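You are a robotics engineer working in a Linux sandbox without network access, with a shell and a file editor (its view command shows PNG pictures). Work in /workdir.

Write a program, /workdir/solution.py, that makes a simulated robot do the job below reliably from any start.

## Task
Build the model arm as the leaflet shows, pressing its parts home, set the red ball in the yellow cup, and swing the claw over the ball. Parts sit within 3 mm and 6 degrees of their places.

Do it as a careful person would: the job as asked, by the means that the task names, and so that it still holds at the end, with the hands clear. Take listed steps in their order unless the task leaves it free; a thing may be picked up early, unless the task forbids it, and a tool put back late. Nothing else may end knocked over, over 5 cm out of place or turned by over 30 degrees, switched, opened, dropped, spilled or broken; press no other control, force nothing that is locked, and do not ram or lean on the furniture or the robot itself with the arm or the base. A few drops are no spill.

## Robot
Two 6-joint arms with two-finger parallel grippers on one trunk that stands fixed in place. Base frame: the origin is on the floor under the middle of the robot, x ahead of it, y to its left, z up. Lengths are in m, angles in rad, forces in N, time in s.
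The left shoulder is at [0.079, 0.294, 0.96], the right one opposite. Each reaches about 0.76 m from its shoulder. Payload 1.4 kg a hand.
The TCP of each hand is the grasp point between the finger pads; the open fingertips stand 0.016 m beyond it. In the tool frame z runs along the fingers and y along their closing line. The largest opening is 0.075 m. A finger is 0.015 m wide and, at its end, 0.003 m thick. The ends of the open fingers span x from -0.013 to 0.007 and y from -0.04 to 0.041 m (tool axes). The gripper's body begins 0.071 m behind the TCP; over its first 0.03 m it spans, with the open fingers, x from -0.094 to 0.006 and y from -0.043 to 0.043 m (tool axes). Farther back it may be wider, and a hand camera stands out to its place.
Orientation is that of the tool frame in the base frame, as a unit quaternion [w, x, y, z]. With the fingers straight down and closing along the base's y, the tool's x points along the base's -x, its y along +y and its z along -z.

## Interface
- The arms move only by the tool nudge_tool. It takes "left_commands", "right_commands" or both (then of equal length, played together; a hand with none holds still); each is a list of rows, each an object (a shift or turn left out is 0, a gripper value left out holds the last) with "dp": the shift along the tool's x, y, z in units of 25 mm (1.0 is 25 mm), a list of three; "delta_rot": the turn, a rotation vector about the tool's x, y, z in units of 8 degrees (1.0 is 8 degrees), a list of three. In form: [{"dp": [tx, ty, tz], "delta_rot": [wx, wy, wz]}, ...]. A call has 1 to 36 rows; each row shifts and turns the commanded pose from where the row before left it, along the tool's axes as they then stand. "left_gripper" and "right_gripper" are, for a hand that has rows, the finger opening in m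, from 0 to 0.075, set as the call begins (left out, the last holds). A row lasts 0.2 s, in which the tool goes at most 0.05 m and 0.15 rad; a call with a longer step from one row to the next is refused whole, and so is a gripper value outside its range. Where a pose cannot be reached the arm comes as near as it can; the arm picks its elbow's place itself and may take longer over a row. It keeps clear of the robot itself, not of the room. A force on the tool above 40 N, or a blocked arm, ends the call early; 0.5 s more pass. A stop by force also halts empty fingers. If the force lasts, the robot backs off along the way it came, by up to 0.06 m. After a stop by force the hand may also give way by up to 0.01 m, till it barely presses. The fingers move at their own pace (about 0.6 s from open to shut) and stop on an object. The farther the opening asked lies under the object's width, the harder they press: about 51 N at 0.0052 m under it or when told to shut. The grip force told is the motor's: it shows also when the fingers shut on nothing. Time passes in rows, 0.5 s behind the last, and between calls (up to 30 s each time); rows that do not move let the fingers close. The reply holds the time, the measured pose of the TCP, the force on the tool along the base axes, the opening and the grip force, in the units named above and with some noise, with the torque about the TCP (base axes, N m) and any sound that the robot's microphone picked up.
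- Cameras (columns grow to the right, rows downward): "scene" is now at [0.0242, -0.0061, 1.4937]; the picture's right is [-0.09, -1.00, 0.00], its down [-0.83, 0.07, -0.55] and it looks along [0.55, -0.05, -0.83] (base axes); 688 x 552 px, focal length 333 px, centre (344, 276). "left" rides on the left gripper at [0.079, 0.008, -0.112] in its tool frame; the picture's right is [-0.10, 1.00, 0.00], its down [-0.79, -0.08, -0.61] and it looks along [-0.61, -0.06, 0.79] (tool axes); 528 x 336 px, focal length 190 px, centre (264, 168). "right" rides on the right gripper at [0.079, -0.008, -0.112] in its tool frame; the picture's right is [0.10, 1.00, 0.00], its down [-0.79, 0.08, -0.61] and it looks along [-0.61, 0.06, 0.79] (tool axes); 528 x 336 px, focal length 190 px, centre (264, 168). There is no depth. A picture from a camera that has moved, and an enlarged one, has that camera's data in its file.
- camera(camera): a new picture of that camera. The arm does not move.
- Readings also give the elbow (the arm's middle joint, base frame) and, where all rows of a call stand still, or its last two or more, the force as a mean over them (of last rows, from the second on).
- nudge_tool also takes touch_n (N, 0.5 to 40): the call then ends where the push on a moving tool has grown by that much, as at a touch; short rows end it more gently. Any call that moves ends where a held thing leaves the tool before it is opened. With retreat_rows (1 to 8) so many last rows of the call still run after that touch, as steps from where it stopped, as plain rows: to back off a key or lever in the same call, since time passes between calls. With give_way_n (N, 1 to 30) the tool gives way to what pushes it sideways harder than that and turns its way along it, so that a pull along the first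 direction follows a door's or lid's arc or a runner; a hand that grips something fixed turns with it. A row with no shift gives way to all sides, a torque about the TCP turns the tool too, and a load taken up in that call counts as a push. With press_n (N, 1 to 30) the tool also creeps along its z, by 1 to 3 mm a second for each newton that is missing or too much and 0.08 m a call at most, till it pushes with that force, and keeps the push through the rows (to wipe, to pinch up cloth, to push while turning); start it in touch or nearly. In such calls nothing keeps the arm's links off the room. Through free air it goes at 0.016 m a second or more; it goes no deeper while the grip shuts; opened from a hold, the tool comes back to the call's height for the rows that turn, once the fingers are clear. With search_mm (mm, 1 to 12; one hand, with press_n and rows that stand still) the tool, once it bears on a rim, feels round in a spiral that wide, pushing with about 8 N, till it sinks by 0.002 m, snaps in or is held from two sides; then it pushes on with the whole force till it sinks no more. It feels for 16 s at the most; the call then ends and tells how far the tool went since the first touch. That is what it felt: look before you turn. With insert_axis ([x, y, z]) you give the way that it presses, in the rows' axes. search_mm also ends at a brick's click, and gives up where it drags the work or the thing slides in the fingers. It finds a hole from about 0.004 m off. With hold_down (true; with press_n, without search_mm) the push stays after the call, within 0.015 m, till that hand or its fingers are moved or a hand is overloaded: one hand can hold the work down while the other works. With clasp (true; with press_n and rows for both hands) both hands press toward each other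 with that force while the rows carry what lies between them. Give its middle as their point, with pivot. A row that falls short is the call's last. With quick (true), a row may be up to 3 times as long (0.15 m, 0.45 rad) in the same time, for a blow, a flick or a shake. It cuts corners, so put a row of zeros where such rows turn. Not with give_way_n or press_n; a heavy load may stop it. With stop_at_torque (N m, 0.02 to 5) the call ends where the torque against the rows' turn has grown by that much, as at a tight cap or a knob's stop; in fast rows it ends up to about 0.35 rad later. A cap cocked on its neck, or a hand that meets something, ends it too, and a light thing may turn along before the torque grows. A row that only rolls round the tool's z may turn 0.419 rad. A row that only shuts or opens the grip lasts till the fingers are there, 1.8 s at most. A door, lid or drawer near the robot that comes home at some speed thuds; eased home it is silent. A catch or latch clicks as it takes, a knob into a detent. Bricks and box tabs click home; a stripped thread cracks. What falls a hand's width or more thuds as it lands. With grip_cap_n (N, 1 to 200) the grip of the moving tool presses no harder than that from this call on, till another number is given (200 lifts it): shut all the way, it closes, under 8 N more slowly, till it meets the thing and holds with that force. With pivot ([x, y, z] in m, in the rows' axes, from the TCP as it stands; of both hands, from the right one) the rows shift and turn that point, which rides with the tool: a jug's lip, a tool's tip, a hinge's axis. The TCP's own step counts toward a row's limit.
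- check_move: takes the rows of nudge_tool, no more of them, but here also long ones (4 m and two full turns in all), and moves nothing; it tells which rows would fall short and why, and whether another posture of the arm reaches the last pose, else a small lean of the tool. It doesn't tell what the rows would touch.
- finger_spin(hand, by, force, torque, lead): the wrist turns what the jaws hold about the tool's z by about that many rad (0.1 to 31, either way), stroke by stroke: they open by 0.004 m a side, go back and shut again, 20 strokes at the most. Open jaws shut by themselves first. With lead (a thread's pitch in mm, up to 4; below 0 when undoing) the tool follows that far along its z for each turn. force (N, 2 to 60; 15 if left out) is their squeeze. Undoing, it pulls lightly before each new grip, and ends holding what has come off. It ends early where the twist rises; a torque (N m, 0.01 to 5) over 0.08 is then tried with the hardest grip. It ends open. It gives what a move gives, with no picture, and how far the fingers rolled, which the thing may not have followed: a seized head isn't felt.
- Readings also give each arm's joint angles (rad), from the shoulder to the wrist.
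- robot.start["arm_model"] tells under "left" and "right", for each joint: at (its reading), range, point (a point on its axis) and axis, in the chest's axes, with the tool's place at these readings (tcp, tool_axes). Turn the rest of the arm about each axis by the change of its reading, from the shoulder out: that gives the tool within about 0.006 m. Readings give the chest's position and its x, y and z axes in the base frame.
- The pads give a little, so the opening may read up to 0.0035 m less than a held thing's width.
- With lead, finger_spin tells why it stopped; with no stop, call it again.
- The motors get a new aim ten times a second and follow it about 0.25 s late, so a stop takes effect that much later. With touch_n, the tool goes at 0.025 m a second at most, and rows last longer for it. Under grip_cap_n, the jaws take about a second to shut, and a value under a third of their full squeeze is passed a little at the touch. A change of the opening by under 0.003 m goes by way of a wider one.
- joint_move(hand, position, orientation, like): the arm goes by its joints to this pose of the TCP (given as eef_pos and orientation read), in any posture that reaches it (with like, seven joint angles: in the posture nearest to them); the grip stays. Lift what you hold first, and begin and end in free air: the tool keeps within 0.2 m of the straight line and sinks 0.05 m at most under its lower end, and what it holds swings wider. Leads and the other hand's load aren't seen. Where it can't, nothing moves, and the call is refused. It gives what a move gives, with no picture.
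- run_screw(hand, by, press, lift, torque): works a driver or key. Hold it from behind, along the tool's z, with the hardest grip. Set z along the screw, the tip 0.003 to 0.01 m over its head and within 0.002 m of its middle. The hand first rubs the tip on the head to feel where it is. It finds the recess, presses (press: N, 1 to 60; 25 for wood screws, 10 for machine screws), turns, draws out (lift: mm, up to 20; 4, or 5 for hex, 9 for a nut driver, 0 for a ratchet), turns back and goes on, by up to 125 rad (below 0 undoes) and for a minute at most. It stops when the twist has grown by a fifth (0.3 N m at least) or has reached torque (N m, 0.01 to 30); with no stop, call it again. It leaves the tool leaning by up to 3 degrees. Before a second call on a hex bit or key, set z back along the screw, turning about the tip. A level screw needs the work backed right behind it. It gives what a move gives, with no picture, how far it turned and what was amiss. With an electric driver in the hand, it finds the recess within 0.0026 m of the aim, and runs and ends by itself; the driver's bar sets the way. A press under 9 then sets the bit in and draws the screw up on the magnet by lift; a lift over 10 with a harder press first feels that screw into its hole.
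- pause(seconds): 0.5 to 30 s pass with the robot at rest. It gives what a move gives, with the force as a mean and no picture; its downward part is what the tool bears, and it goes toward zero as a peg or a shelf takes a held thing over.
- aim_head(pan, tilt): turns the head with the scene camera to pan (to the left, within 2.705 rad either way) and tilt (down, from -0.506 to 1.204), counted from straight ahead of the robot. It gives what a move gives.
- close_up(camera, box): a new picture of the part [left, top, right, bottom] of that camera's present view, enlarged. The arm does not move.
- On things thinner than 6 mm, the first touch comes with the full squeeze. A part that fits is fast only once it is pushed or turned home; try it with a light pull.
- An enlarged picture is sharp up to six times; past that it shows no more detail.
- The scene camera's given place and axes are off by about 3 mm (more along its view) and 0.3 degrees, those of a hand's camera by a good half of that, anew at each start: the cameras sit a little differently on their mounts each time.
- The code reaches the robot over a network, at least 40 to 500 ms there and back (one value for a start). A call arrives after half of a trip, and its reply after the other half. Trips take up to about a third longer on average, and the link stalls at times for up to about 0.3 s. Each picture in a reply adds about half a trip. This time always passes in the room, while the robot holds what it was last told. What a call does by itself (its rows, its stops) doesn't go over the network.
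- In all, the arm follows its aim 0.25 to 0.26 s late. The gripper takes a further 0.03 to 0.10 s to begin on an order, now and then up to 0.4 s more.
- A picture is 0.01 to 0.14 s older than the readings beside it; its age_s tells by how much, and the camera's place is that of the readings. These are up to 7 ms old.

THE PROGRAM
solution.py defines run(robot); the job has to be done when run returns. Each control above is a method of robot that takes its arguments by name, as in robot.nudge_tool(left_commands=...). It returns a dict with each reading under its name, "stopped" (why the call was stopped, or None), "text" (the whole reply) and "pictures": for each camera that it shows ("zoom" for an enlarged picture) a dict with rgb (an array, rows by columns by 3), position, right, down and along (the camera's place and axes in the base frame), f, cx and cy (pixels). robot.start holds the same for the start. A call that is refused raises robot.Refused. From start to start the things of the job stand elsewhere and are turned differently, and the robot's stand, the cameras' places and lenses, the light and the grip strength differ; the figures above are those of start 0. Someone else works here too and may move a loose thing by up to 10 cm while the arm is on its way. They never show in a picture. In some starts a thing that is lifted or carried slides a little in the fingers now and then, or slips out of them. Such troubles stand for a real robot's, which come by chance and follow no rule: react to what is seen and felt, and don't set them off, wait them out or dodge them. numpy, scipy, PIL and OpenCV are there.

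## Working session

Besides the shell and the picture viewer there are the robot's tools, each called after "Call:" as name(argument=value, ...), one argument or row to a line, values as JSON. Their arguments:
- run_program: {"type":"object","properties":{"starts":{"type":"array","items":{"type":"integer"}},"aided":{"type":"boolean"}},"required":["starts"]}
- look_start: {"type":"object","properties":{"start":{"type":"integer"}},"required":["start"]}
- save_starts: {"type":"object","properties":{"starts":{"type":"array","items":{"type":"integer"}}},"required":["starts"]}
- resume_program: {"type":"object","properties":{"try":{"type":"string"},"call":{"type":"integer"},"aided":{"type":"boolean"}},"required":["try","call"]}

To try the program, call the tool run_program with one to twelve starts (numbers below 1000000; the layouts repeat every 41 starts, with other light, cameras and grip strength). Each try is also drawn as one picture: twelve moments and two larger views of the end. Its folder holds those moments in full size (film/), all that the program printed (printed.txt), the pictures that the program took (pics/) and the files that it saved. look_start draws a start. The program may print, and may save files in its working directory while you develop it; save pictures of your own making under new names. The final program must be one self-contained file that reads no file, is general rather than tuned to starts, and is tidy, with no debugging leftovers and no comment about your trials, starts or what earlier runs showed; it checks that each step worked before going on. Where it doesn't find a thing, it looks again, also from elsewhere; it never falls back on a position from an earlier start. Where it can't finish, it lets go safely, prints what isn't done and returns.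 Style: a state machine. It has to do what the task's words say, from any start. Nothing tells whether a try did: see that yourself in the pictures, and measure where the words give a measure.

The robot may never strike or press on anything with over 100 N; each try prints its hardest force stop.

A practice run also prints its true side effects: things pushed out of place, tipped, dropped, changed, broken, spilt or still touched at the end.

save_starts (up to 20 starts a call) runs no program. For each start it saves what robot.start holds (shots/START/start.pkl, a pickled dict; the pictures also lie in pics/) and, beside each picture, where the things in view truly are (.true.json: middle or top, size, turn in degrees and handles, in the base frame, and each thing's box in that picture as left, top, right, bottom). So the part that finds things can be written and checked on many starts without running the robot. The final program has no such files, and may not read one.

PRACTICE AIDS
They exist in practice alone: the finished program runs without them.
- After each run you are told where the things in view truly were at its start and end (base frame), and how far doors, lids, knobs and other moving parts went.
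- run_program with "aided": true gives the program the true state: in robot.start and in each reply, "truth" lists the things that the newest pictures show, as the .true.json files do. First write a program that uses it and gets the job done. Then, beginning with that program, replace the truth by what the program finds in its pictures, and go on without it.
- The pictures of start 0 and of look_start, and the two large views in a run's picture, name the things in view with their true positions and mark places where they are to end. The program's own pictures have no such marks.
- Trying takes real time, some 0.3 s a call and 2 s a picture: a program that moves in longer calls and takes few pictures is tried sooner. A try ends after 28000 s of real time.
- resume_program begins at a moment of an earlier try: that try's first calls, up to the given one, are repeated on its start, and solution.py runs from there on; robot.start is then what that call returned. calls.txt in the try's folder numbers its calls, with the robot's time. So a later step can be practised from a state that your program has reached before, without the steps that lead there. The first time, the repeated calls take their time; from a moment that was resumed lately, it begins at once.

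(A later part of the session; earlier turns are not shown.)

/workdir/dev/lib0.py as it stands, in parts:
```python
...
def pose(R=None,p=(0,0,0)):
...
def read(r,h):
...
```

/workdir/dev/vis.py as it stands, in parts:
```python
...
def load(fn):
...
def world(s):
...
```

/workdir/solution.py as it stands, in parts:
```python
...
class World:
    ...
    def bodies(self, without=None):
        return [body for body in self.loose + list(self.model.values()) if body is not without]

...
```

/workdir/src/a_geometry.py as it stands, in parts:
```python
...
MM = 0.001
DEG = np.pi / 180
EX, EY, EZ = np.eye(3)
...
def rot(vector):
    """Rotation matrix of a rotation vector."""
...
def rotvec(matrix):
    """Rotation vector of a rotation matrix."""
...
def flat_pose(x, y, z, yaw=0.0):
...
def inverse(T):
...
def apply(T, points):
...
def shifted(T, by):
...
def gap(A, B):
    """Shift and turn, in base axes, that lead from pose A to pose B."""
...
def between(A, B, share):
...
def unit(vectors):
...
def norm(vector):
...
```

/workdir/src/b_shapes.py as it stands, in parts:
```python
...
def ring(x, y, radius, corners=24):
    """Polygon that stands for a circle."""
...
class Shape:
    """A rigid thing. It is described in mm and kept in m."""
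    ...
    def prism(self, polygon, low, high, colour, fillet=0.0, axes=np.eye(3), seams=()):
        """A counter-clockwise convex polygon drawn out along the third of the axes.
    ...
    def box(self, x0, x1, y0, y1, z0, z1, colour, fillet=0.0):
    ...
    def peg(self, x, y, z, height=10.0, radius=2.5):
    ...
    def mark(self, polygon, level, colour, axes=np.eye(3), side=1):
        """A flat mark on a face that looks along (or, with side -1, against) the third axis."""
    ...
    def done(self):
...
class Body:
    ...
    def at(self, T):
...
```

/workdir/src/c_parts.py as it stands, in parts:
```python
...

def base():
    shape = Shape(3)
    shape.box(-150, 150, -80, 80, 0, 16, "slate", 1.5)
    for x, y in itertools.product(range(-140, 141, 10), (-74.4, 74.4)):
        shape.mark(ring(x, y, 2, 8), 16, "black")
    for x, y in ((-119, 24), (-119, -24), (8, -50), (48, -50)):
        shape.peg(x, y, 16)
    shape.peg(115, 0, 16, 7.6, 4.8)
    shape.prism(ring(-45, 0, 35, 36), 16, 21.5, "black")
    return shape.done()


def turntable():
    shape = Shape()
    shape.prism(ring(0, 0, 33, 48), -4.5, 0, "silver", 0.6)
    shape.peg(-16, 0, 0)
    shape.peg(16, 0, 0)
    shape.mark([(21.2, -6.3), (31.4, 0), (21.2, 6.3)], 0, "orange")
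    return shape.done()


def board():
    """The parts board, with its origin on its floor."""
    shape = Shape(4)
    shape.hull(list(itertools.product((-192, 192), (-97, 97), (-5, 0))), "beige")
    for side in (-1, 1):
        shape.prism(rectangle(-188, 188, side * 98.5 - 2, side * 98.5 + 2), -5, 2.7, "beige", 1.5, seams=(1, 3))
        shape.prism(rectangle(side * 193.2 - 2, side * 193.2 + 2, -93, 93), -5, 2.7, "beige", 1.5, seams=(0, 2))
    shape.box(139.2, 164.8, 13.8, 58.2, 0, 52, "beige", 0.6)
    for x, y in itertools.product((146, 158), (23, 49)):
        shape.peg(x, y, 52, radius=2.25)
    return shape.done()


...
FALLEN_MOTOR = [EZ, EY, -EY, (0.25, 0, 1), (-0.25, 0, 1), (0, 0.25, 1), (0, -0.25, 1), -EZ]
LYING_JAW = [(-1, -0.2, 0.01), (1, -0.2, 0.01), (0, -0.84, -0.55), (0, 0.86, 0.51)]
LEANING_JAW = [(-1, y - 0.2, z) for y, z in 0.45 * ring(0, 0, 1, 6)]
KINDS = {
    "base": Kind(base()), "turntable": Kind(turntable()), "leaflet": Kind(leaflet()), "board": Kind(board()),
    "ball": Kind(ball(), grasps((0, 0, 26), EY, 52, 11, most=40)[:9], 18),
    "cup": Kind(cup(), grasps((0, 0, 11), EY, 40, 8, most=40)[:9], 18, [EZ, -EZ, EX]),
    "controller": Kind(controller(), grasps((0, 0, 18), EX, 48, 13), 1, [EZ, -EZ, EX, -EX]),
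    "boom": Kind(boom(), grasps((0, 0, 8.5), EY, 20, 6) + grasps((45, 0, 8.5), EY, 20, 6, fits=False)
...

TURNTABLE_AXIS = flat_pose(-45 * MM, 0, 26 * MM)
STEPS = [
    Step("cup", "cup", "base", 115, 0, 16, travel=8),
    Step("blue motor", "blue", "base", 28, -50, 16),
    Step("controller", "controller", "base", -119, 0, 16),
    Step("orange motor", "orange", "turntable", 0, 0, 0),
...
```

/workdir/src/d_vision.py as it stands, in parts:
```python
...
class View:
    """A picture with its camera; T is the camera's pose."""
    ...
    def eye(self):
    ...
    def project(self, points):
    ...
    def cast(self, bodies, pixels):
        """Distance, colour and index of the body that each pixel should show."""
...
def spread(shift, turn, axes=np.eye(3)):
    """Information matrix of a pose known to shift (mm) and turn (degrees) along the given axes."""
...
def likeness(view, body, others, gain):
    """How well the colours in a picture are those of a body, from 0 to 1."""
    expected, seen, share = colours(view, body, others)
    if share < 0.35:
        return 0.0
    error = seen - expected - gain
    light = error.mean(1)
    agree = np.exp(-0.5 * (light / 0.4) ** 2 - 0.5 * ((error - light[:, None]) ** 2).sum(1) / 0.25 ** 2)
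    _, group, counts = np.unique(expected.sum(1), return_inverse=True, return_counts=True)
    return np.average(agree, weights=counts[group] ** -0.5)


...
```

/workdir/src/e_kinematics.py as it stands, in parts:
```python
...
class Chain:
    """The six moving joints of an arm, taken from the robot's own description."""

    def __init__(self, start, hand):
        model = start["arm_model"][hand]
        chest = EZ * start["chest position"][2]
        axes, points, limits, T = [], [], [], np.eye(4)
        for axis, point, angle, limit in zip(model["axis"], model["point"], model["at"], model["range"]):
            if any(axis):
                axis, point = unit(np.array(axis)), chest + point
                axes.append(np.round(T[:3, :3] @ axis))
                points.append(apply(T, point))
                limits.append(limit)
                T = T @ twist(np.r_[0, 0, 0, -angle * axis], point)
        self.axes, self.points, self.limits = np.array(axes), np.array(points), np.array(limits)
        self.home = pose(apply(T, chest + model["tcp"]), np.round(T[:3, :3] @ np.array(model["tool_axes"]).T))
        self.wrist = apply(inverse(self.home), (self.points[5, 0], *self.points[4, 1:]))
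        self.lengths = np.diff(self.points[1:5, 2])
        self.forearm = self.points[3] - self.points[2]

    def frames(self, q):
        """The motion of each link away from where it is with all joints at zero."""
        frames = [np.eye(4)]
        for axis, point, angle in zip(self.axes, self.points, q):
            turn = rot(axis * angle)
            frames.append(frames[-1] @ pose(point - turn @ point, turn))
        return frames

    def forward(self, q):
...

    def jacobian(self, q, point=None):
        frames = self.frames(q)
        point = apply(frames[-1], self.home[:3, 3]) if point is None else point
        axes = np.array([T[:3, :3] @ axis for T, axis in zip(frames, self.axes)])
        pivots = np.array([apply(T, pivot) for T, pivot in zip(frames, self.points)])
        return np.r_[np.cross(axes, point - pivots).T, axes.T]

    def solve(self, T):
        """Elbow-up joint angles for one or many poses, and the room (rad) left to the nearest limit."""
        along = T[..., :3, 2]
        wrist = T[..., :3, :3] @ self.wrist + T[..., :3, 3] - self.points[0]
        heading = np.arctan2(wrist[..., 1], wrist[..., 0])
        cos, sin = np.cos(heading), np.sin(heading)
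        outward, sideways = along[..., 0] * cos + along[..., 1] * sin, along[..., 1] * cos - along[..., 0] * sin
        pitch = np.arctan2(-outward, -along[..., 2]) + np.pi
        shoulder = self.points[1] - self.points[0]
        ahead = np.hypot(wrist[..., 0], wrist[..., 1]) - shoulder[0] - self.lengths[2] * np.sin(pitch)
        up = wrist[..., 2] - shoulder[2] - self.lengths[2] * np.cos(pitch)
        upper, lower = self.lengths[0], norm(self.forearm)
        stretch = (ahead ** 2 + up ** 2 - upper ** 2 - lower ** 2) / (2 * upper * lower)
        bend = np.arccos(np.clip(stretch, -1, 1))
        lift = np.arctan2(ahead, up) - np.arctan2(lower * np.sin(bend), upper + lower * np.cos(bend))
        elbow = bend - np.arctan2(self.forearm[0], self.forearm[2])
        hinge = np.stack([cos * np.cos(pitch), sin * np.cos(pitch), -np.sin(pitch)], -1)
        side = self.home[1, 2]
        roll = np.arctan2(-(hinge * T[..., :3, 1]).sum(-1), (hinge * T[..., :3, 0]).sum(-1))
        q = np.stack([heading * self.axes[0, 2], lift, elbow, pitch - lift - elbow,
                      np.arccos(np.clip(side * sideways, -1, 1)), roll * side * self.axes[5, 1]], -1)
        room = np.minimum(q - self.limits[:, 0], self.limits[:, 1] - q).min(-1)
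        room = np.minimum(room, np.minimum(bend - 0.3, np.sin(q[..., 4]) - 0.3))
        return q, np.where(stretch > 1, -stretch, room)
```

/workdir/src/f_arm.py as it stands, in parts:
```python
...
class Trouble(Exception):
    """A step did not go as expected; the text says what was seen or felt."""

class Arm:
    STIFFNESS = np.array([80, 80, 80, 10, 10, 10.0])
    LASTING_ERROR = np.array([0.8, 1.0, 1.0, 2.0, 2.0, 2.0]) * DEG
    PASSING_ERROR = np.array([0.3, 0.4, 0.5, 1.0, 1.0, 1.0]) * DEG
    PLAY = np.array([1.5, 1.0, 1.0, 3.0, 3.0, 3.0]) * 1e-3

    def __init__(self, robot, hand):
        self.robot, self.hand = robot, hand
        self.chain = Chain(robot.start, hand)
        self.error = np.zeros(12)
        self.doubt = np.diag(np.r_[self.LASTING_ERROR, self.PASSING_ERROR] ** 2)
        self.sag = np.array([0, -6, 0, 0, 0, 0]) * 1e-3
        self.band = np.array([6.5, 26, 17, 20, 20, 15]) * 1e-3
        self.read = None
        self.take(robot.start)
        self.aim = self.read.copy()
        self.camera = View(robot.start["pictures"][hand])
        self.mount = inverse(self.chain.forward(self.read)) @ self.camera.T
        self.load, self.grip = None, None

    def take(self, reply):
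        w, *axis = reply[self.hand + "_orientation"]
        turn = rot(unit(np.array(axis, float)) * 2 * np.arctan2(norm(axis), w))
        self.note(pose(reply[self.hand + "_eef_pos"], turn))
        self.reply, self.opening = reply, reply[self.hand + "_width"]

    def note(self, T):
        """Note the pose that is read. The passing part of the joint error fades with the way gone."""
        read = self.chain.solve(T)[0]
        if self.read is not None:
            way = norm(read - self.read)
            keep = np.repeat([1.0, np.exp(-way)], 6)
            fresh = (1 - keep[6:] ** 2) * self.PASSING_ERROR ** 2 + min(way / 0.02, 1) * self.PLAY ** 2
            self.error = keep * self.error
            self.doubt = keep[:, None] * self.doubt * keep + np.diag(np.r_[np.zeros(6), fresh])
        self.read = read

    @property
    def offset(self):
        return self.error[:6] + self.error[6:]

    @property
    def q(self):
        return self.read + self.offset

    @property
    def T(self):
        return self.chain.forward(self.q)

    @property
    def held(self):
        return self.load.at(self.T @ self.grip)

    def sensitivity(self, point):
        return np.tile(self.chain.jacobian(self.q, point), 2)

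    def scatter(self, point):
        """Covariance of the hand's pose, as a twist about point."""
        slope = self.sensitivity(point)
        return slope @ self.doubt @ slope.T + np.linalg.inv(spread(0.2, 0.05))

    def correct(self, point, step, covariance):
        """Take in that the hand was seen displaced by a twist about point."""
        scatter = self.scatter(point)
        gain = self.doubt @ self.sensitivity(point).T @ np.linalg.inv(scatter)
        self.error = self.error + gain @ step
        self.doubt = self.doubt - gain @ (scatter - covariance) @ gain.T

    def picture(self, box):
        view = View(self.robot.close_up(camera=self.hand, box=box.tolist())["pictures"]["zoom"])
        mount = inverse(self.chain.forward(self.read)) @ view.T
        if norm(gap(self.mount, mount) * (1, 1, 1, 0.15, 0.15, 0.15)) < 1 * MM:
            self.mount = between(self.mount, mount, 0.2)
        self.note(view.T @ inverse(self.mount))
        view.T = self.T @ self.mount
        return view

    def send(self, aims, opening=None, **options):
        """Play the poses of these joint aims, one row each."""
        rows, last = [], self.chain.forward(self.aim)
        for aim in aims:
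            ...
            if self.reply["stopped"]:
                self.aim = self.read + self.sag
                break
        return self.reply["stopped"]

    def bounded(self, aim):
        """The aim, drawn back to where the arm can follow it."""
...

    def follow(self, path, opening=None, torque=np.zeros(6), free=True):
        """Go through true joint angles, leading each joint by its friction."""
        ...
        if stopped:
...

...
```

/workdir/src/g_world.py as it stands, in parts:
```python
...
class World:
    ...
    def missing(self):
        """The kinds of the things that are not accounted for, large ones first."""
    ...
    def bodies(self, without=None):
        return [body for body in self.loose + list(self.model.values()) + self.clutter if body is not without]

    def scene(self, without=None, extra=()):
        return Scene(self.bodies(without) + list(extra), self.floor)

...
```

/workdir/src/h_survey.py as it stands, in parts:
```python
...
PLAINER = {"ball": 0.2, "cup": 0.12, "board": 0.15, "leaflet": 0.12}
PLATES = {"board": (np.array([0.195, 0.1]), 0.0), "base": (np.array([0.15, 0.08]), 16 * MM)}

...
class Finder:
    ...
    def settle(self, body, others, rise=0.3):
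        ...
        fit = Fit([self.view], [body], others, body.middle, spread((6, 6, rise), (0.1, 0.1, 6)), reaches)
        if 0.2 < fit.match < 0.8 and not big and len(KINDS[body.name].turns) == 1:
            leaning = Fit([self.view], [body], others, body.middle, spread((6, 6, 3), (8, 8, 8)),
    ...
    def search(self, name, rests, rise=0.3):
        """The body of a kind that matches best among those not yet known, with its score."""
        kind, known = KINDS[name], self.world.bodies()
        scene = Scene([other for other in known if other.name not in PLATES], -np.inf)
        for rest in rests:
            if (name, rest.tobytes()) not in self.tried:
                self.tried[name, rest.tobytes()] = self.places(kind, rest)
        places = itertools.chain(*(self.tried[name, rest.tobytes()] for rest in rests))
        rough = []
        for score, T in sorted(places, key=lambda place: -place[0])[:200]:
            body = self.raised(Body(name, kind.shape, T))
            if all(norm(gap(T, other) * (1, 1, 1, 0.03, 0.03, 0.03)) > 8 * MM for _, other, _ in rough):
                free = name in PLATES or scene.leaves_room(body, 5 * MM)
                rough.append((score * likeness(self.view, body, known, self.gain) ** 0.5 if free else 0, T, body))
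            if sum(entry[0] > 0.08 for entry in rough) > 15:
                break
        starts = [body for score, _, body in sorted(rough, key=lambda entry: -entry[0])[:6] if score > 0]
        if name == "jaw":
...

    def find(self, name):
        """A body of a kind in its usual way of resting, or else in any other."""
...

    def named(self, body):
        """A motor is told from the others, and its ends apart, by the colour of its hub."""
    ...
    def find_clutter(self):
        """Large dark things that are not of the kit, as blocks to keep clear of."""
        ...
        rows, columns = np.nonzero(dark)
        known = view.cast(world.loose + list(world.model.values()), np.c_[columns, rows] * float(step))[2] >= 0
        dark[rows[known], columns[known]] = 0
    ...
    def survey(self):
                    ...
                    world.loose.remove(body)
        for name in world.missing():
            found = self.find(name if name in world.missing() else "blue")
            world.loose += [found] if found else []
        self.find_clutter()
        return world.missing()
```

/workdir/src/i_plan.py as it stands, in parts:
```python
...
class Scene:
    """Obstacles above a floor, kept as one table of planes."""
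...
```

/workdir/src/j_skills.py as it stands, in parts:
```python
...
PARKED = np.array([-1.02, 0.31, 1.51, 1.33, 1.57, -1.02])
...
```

View /tmp/m.png

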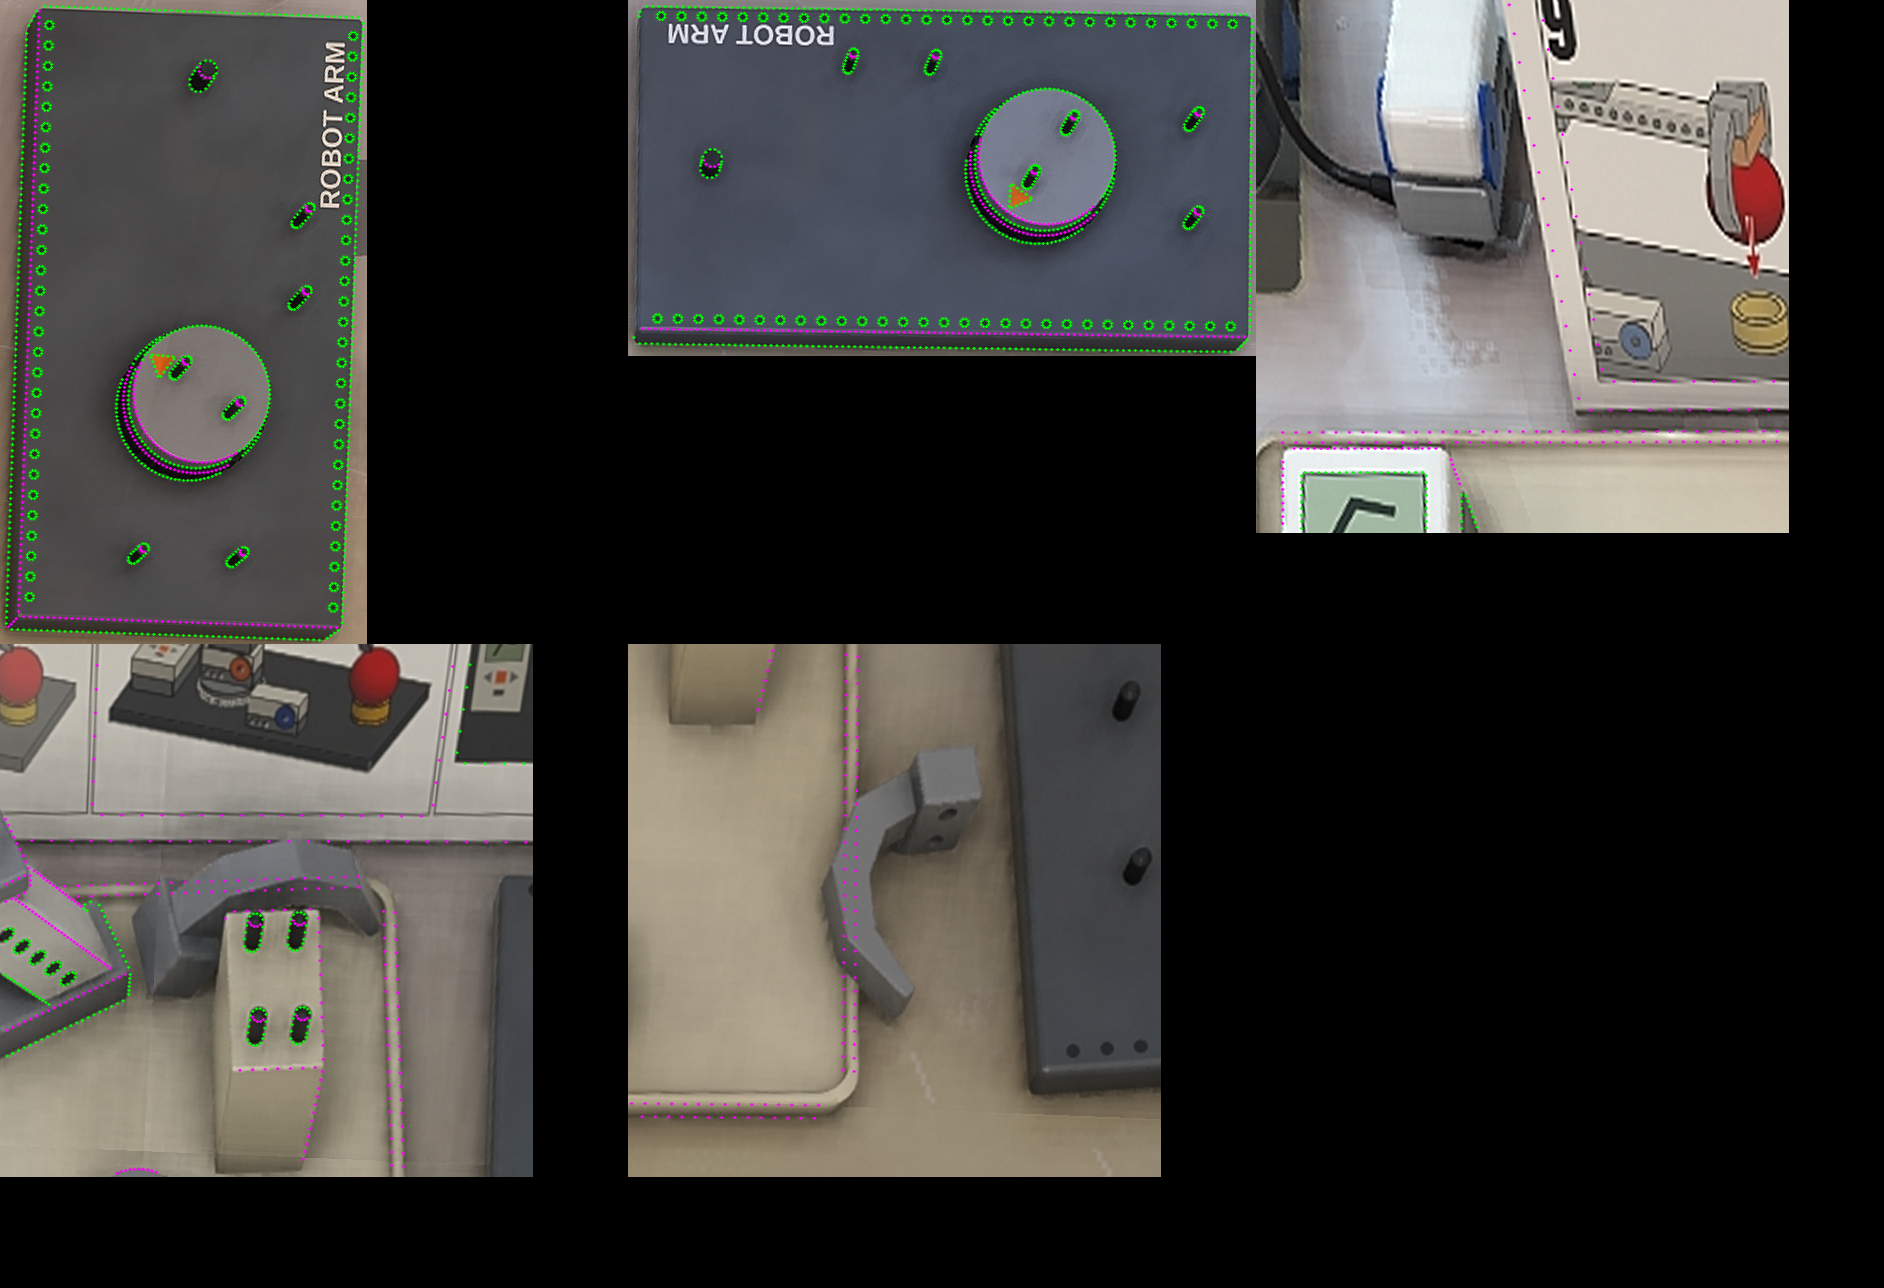

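```bash
cd /workdir; python3 - <<'P'
s=open('/workdir/src/c_parts.py').read()
a=s.index('def base():'); b=s.index('def board():')
s=s[:a]+'''def base():
    shape = Shape(3)
    shape.box(-150, 150, -80, 80, 0, 14, "slate", 1.5)
    for x, y in itertools.product(range(-140, 141, 10), (-74.5, 74.5)):
        shape.mark(ring(x, y, 2, 8), 14, "black")
    for x, y in ((-119, 24), (-119, -24), (8, -50), (48, -50)):
        shape.peg(x, y, 14)
    shape.peg(115, 0, 14, 7.6, 4.8)
    shape.prism(ring(-45, 0, 35.2, 36), 14, 20.5, "black")
    return shape.done()


def turntable():
    shape = Shape()
    shape.prism(ring(0, 0, 33, 48), -5.3, 0, "silver", 0.6)
    shape.peg(-16, 0, 0)
    shape.peg(16, 0, 0)
    shape.mark([(21, -6.5), (31.4, 0), (21, 6.5)], 0, "orange")
    return shape.done()


'''+s[b:]
s=s.replace("flat_pose(-45 * MM, 0, 26 * MM)","flat_pose(-45 * MM, 0, 25.8 * MM)").replace("115, 0, 16, travel","115, 0, 14, travel").replace("28, -50, 16)","28, -50, 14)").replace("-119, 0, 16)","-119, 0, 14)")
s=s.replace('''LYING_JAW = [(-1, -0.2, 0.01), (1, -0.2, 0.01), (0, -0.84, -0.55), (0, 0.86, 0.51)]
LEANING_JAW = [(-1, y - 0.2, z) for y, z in 0.45 * ring(0, 0, 1, 6)]
''','''LYING_JAW = [(-1, -0.2, 0.01), (1, -0.2, 0.01), (0, -0.84, -0.55), (0, 0.86, 0.51)]
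LEANING_JAW = [(side, y, z) for side in (-1, 1) for y, z in ((0.15, 0), (0, 0.4), (0, -0.4), (0.7, 0.3), (-0.6, -0.2))]
''')
open('/workdir/src/c_parts.py','w').write(s)
s=open('/workdir/src/h_survey.py').read()
s=s.replace("0.08]), 16 * MM)","0.08]), 14 * MM)")
s=s.replace('''        places = itertools.chain(*(self.tried[name, rest.tobytes()] for rest in rests))
        rough = []
        for score, T in sorted(places, key=lambda place: -place[0])[:200]:
''','''        places = sorted(itertools.chain(*(self.tried[name, rest.tobytes()] for rest in rests)), key=lambda p: -p[0])
        middles = np.array([apply(T, kind.shape.middle) for _, T in places]).reshape(-1, 3)
        hiding = self.view.cast([other for other in known if other.name not in PLATES], self.view.project(middles))[0]
        shows = hiding > np.linalg.norm(middles - self.view.eye, axis=1) - 0.02
        rough, wanted = [], 6 if len(rests) == 1 else 14
        for score, T in itertools.islice(itertools.compress(places, shows), 40 * wanted):
''').replace("for entry in rough) > 15:","for entry in rough) > 3 * wanted:").replace("-entry[0])[:6] if score > 0]","-entry[0])[:wanted] if score > 0]")
s=s.replace('''            if all(norm(gap(T, other) * (1, 1, 1, 0.03, 0.03, 0.03)) > 8 * MM for _, other, _ in rough):''','''            if all(np.abs((T - other) * (0.03, 0.03, 0.03, 1)).max() > 7 * MM for _, other, _ in rough):''')
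s=s.replace('''        for name in world.missing():
            found = self.find(name if name in world.missing() else "blue")
            world.loose += [found] if found else []
        self.find_clutter()
''','''        for usual in (True, False):
            for name in world.missing():
                found = self.find(name if name in world.missing() else "blue", usual)
                world.loose += [found] if found else []
            self.find_clutter()
''')
a=s.index('    def find(self, name'); b=s.index('    def named(')
s=s[:a]+'''    def find(self, name, usual):
        """A body of a kind: clearly in its usual way of resting, or else in any."""
        rests = KINDS[name].rests
        score, body = self.search(name, rests[:1] if usual else rests)
        return self.named(body) if score > (0.55 if usual else 0.43) else None

'''+s[b:]
s=s.replace("if 0.2 < fit.match < 0.8 and","if 0.15 < fit.match < 0.8 and")
open('/workdir/src/h_survey.py','w').write(s)
s=open('/workdir/src/d_vision.py').read()
s=s.replace("return np.average(agree, weights=counts[group] ** -0.5)","return np.average(agree, weights=counts[group] ** -0.5) * min(share / 0.75, 1)")
open('/workdir/src/d_vision.py','w').write(s)
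P
(python3 /tmp/a.py 1 2 3 4 5 6 > /tmp/o1 & python3 /tmp/a.py 8 9 10 14 15 16 >/tmp/o2; wait); cat /tmp/o1 /tmp/o2
cp /tmp/a.py dev/t_survey.py
```

```text
1 19s missing [] BAD [] tt 55.0 3 [] again 1s
2 30s missing [] BAD ['blue'] tt 54.8 3 ['blue 0.21', 'blue+ 0.52'] again 1s
3 17s missing [] BAD [] tt 54.9 3 [] again 1s
4 16s missing [] BAD [] tt 55.0 4 [] again 1s
5 41s missing [] BAD [] tt 55.1 4 ['weig 0.55', 'jaw 0.53', 'weig+ 0.55'] again 1s
6 39s missing ['jaw'] BAD ['jaw'] tt 55.0 4 ['jaw 0.30', 'jaw+ 0.43'] again 3s
8 17s missing [] BAD [] tt 55.1 3 [] again 1s
9 15s missing [] BAD [] tt 54.9 3 [] again 1s
10 40s missing [] BAD [] tt 54.9 2 ['jaw 0.36'] again 1s
14 17s missing [] BAD [] tt 55.0 4 [] again 1s
15 16s missing [] BAD [] tt 55.1 4 [] again 1s
16 17s missing [] BAD [] tt 55.0 3 [] again 1s
```

```bash
cd /workdir; python3 - <<'P'
s=open('src/e_kinematics.py').read()
s=s.replace('''        self.forearm = self.points[3] - self.points[2]
''','''        self.forearm = self.points[3] - self.points[2]
        self.shift = np.zeros(3)
''').replace("frames = [np.eye(4)]\n","frames = [pose(self.shift)]\n").replace("+ T[..., :3, 3] - self.points[0]","+ T[..., :3, 3] - self.points[0] - self.shift")
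s=s.replace('''    """The six moving joints of an arm, taken from the robot's own description."""''','''    """The six moving joints of an arm, taken from the robot's own description and moved by shift."""''')
s=s.replace('''    def jacobian(self''','''    def spine(self, q):
        """Points along the forearm and the wrist."""
        frames = self.frames(q)
        elbow, pitch, yaw = (apply(frames[i], self.points[i]) for i in (2, 3, 4))
        return np.r_[np.linspace(elbow, pitch, 5), [yaw]]

    def jacobian(self''')
open('src/e_kinematics.py','w').write(s)

s=open('src/f_arm.py').read()
a=s.index('class Arm:'); b=s.index('    def send(')
s=s[:a]+'''class Arm:
    """The error of the readings is tracked by a Kalman filter that pictures from the hand correct.

    Its state: a lasting and a passing error of each joint, and the shift of the whole arm.
    """

    STIFFNESS = np.array([80, 80, 80, 10, 10, 10.0])
    FRICTION = np.array([11, 33, 17.5, 23, 20, 15]) * 1e-3
    FLEX = np.array([0, 0.03, 0.03, 0.06, 0.12, 0.09])
    PLAY = np.array([0.003, 0, 0, 0, 0, 0])
    LASTING_ERROR = np.array([0.8, 1.0, 1.0, 2.0, 2.0, 2.0]) * DEG
    PASSING_ERROR = np.array([0.25, 0.35, 0.45, 0.9, 0.9, 0.9]) * DEG
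    JITTER = np.array([1.0, 1.0, 1.0, 2.5, 2.5, 2.5]) * 1e-3

    def __init__(self, robot, hand):
        self.robot, self.hand = robot, hand
        self.chain = Chain(robot.start, hand)
        self.forget()
        self.sag = np.array([0, -7, 0, 0, 0, 0]) * 1e-3
        self.band = self.FRICTION.copy()
        self.aim = self.read = self.chain.solve(self.told(robot.start))[0]
        self.take(robot.start)
        self.camera = View(robot.start["pictures"][hand])
        self.mount = inverse(self.told(robot.start)) @ self.camera.T
        self.load, self.grip = None, None

    def forget(self):
        self.error, self.chain.shift = np.zeros(15), np.zeros(3)
        self.doubt = np.diag(np.r_[self.LASTING_ERROR, self.PASSING_ERROR, [4 * MM] * 3] ** 2)

    def told(self, reply):
        w, *axis = reply[self.hand + "_orientation"]
        return pose(reply[self.hand + "_eef_pos"], rot(unit(np.array(axis, float)) * 2 * np.arctan2(norm(axis), w)))

    def take(self, reply):
        self.reply, self.opening = reply, reply[self.hand + "_width"]
        self.note(self.told(reply))

    def note(self, T):
        """Note the pose that the motors tell. The passing error fades with the way gone."""
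        self.motors = self.chain.solve(shifted(T, self.chain.shift))[0]
        strain = self.aim - self.motors
        read = self.motors - self.FLEX * strain - self.PLAY * np.tanh(strain / 0.002)
        way = norm(read - self.read)
        keep = np.repeat([1.0, np.exp(-way), 1.0], [6, 6, 3])
        fresh = (1 - np.exp(-2 * way)) * self.PASSING_ERROR ** 2 + min(way / 0.02, 1) * self.JITTER ** 2
        self.error = keep * self.error
        self.doubt = keep[:, None] * self.doubt * keep + np.diag(np.r_[np.zeros(6), fresh, np.zeros(3)])
        self.read = read

    @property
    def offset(self):
        return self.error[:6] + self.error[6:12]

    @property
    def q(self):
        return self.read + self.offset

    @property
    def T(self):
        return self.chain.forward(self.q)

    @property
    def held(self):
        return self.load.at(self.T @ self.grip)

    def sensitivity(self, point):
        return np.c_[np.tile(self.chain.jacobian(self.q, point), 2), np.eye(6, 3)]

    def scatter(self, point):
        """Covariance of the hand's pose, as a twist about point."""
        slope = self.sensitivity(point)
        return slope @ self.doubt @ slope.T + np.linalg.inv(spread(0.2, 0.05))

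    def correct(self, seen, point, covariance):
        """Take in that the hand was seen at a pose, with that covariance about point."""
        scatter = self.scatter(point)
        gain = self.doubt @ self.sensitivity(point).T @ np.linalg.inv(scatter)
        self.doubt = self.doubt - gain @ (scatter - covariance) @ gain.T
        for _ in range(2):
            move = seen @ inverse(self.T)
            self.error = self.error + gain @ np.r_[apply(move, point) - point, rotvec(move[:3, :3])]
            self.chain.shift = self.error[12:]

    def picture(self, box):
        view = View(self.robot.close_up(camera=self.hand, box=box.tolist())["pictures"]["zoom"])
        mount = inverse(self.told(self.reply)) @ view.T
        if norm(gap(self.mount, mount) * (1, 1, 1, 0.15, 0.15, 0.15)) < 1 * MM:
            self.mount = between(self.mount, mount, 0.2)
        self.note(view.T @ inverse(self.mount))
        view.T = self.T @ self.mount
        return view

'''+s[b:]
s=s.replace("self.aim = self.read + self.sag\n","self.aim = self.motors\n")
a=s.index('    def follow(');
s=s[:a]+'''    def follow(self, path, opening=None, push=None):
        """Go through true joint angles, leading each joint by its friction. push: torques to add."""
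        begin = last = self.read
        side = np.clip((self.aim - self.read - self.sag) / self.band, -1, 1)
        run, aims = np.zeros(6), []
        for goal in np.array(path) - self.offset:
            move = np.where(np.abs(goal - last) < 1e-9, 0, goal - last)
            run = np.where(run * move > 0, run + move, move)
            side = np.where(move == 0, 0, np.clip(side + move / 0.0005, -1, 1))
            aims.append(self.bounded(goal + self.sag + self.band * side + (0 if push is None else push / self.STIFFNESS)))
            last = goal
        stopped = self.send(aims + aims[-1:], opening)
        if stopped:
            raise Trouble(f"the {self.hand} arm was stopped: {stopped}")
        if push is None:
            self.learn(side, run, (self.read - begin) * side)

    def learn(self, side, run, gone):
        """Learn from a free move how far each joint trails its aim."""
        lag = np.clip(self.aim - self.read - self.sag - self.band * side, -0.02, 0.02)
        slid = (np.abs(gone) > 0.0015) & (np.abs(run) > 0.0015)
        stuck = (np.abs(gone) <= 0.0015) & (np.abs(run) > 0.001) & np.array([1, 0, 0, 1, 1, 1], bool)
        change = (np.abs(side) == 1) * (slid * 0.8 * lag + stuck * side * np.clip(np.abs(lag), 0.002, 0.006))
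        self.sag = np.clip(self.sag + 0.65 * change, -0.05, 0.05)
        self.band = np.clip(self.band + 0.35 * change * side, 0.5 * self.FRICTION, 1.8 * self.FRICTION)

    def line(self, goal, speed=0.012, start=None):
        """Joint angles along the straight line to a pose."""
        start = self.T if start is None else start
        step = gap(start, goal)
        count = int(max(norm(step[:3]) / speed, norm(step[3:]) / (6 * speed))) + 1
        path, room = self.chain.solve(np.array([between(start, goal, (i + 1) / count) for i in range(count)]))
        if room.min() < -0.08:
            raise Trouble(f"the {self.hand} arm cannot reach that far")
        return path

    def go(self, goal, speed=0.012, opening=None):
        self.follow(self.line(goal, speed), opening)

    def miss(self, q, goal, local):
        """What is wanting at these joint angles: at a point that rides with the tool, and in turn."""
        T = self.chain.forward(q)
        return np.r_[apply(goal, local) - apply(T, local), gap(T, goal)[3:]]

    def least_move(self, q, goal, local, within, shoulder_free=False):
        """Shoulder and elbow move in jerks, so small errors are left to the other joints."""
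        miss = self.miss(q, goal, local) / within
        slope = self.chain.jacobian(q, apply(goal, local)) / within[:, None]
        best = None
        for shoulder, elbow in itertools.product((shoulder_free, True), (False, True)):
            used = np.array([True, shoulder, elbow, True, True, True])
            move = np.zeros(6)
            move[used] = np.linalg.solve(slope[:, used].T @ slope[:, used] + 100 * np.eye(used.sum()),
                                         slope[:, used].T @ miss)
            jerks = np.array([0, shoulder and not shoulder_free, elbow, 0, 0, 0]) * 0.008
            cost = ((miss - slope @ move) ** 2).sum() + 0.05 * ((slope * jerks) ** 2).sum()
            if best is None or cost < best[0]:
                best = (cost, move)
        return np.where(np.abs(best[1]) < 0.0005, 0, best[1])

    def trim(self, goal, within, tries=3):
        """Bring the tool to a pose by small moves."""
        for _ in range(tries):
            if (np.abs(self.miss(self.q, goal, np.zeros(3))) < within).all():
                return
            self.follow([self.q + self.least_move(self.q, goal, np.zeros(3), within)])

    def dropped(self, q, local, height):
        """The joint angles at which the shoulder alone has brought a point of the tool to a height."""
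        q = q.copy()
        for _ in range(2):
            point = apply(self.chain.forward(q), local)
            q[1] += (height - point[2]) / self.chain.jacobian(q, point)[2, 1]
        return q

    def line_up(self, goal, local, within, tries=4):
        """Hover so that the shoulder alone will lower the tool onto a pose. Tells if no move was needed."""
        height = apply(goal, local)[2]
        for attempt in range(tries):
            landed = self.dropped(self.q, local, height)
            if (np.abs(self.miss(landed, goal, local)) < within).all() and apply(self.T, local)[2] < height + 9 * MM:
                return attempt == 0
            hover = landed + self.least_move(landed, goal, local, within * (1, 1, 0.05, 1, 1, 1), True)
            hover[1] = self.q[1]
            if not 2.5 * MM < apply(self.chain.forward(hover), local)[2] - height < 8.5 * MM:
                hover = self.dropped(hover, local, height + 5.5 * MM)
            self.follow([hover])
        return False

    def press(self, goal, point, force):
        """Lean toward a pose, with a downward force on a point."""
        self.follow([self.chain.solve(goal)[0]], push=self.chain.jacobian(self.q, point)[:3].T @ (-force * EZ))

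    def relax(self, opening=None, rows=1):
        """Aim at where the arm is, so that it bears on nothing."""
        self.send([self.bounded(self.read + self.sag)] * rows, opening)

    def jump(self, q):
        """Go by the joints through free air, which also tells exactly what the arm is aiming at."""
        T = shifted(self.chain.forward(q), -self.chain.shift)
        turn = rotvec(T[:3, :3])
        orientation = np.r_[np.cos(norm(turn) / 2), unit(turn) * np.sin(norm(turn) / 2)]
        reply = self.robot.joint_move(hand=self.hand, position=T[:3, 3].tolist(), orientation=orientation.tolist())
        self.aim = np.array(q, float)
        self.take(reply)
'''
open('src/f_arm.py','w').write(s)

s=open('src/g_world.py').read()
s=s.replace("self.loose + list(self.model.values()) + self.clutter if body is not without]","self.loose + list(self.model.values()) if body is not without]").replace("Scene(self.bodies(without) + list(extra), self.floor)","Scene(self.bodies(without) + self.clutter + list(extra), self.floor)")
s+='''
    def seat(self, step):
        return self.model[step.parent].T @ step.seat
'''
open('src/g_world.py','w').write(s)
s=open('src/h_survey.py').read()
s=s.replace("kind, known = KINDS[name], self.world.bodies()\n","kind, known = KINDS[name], self.world.bodies()\n        blocks = [other for other in known if other.name not in PLATES]\n").replace("scene = Scene([other for other in known if other.name not in PLATES], -np.inf)","scene = Scene(blocks, -np.inf)").replace("self.view.cast([other for other in known if other.name not in PLATES], self","self.view.cast(blocks + self.world.clutter, self")
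s=s.replace("view.cast(world.loose + list(world.model.values()), np","view.cast(world.bodies(), np")
open('src/h_survey.py','w').write(s)
P
grep -n "shoulder\|points" runs/013_start3/printed.txt | head -3; python3 - <<'P'
exec(open('/workdir/dev/vis.py').read())
st=pickle.load(open('/workdir/shots/1/start.pkl','rb'))
for h in('left','right'):
    c=Chain(st,h); print(c.points,c.limits.T,c.wrist,c.forward(PARKED))
P
```

```text
[[ 0.06  0.3   0.92]
 [ 0.08  0.3   0.96]
 [ 0.08  0.3   1.22]
 [ 0.02  0.3   1.47]
 [-0.02  0.3   1.54]
 [ 0.02  0.26  1.54]] [[-2.58 -1.54  0.03 -1.54  0.03 -2.06]
 [ 3.02  2.06  3.05  1.54  3.11  2.06]] [-0.04 -0.   -0.17] [[-1.   -0.   -0.    0.2 ]
 [ 0.    1.   -0.01  0.6 ]
 [ 0.   -0.01 -1.    0.97]
 [ 0.    0.    0.    1.  ]]
[[ 0.06 -0.3   0.92]
 [ 0.08 -0.3   0.96]
 [ 0.08 -0.3   1.22]
 [ 0.02 -0.3   1.47]
 [-0.02 -0.3   1.54]
 [ 0.02 -0.26  1.54]] [[-2.58 -1.54  0.03 -1.54  0.03 -2.06]
 [ 3.02  2.06  3.05  1.54  3.11  2.06]] [-0.04 -0.   -0.17] [[-1.    0.   -0.    0.2 ]
 [-0.    1.    0.01 -0.6 ]
 [ 0.    0.01 -1.    0.97]
 [ 0.    0.    0.    1.  ]]
```

```bash
cd /workdir && ls -la src dev && wc -l src/*.py
```

```text
dev:
total 156
drwxr-xr-x 2 agent agent 4096 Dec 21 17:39 .
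drwxr-xr-x 9 agent agent 4096 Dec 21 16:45 ..
-rw-r--r-- 1 agent agent 1144 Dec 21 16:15 an1.py
-rw-r--r-- 1 agent agent 1339 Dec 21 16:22 ba.py
-rw-r--r-- 1 agent agent 2667 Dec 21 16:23 ba2.py
-rw-r--r-- 1 agent agent 1848 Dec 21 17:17 ba3.py
-rw-r--r-- 1 agent agent 3043 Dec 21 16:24 cad.json
-rw-r--r-- 1 agent agent 3948 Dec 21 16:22 cad.py
-rw-r--r-- 1 agent agent 2024 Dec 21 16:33 e10.py
-rw-r--r-- 1 agent agent 2246 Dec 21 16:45 e11.py
-rw-r--r-- 1 agent agent  990 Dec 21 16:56 e12.py
-rw-r--r-- 1 agent agent 1072 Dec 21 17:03 e13.py
-rw-r--r-- 1 agent agent  748 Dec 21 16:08 kin0.py
-rw-r--r-- 1 agent agent 3601 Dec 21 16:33 lib0.py
-rw-r--r-- 1 agent agent 1171 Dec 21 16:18 meas.py
-rw-r--r-- 1 agent agent  624 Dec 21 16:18 mont.py
-rw-r--r-- 1 agent agent 1374 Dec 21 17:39 t_survey.py
-rw-r--r-- 1 agent agent 1140 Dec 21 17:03 trace.py
-rw-r--r-- 1 agent agent 1143 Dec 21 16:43 truthworld.py
-rw-r--r-- 1 agent agent 2464 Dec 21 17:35 vis.py
-rw-r--r-- 1 agent agent 3985 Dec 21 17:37 world1.pkl
-rw-r--r-- 1 agent agent 3614 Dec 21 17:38 world10.pkl
-rw-r--r-- 1 agent agent 4254 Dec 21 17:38 world14.pkl
-rw-r--r-- 1 agent agent 4497 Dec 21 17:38 world15.pkl
-rw-r--r-- 1 agent agent 4081 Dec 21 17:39 world16.pkl
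-rw-r--r-- 1 agent agent 4129 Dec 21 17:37 world2.pkl
-rw-r--r-- 1 agent agent 3982 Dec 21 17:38 world3.pkl
-rw-r--r-- 1 agent agent 4401 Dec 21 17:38 world4.pkl
-rw-r--r-- 1 agent agent 4206 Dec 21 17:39 world5.pkl
-rw-r--r-- 1 agent agent 4237 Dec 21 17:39 world6.pkl
-rw-r--r-- 1 agent agent 4129 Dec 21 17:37 world8.pkl
-rw-r--r-- 1 agent agent 3886 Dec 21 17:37 world9.pkl

src:
total 112
drwxr-xr-x 2 agent agent  4096 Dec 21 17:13 .
drwxr-xr-x 9 agent agent  4096 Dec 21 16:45 ..
-rw-r--r-- 1 agent agent  2027 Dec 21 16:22 a_geometry.py
-rw-r--r-- 1 agent agent  9050 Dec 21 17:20 b_shapes.py
-rw-r--r-- 1 agent agent 10814 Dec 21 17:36 c_parts.py
-rw-r--r-- 1 agent agent 14989 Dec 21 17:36 d_vision.py
-rw-r--r-- 1 agent agent  4213 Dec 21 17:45 e_kinematics.py
-rw-r--r-- 1 agent agent 11546 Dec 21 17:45 f_arm.py
-rw-r--r-- 1 agent agent  1847 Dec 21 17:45 g_world.py
-rw-r--r-- 1 agent agent 13575 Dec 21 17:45 h_survey.py
-rw-r--r-- 1 agent agent  8409 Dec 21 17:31 i_plan.py
-rw-r--r-- 1 agent agent  5932 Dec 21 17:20 j_skills.py
   84 src/a_geometry.py
  186 src/b_shapes.py
  261 src/c_parts.py
  281 src/d_vision.py
   75 src/e_kinematics.py
  235 src/f_arm.py
   47 src/g_world.py
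  228 src/h_survey.py
  177 src/i_plan.py
  121 src/j_skills.py
 1695 total
```

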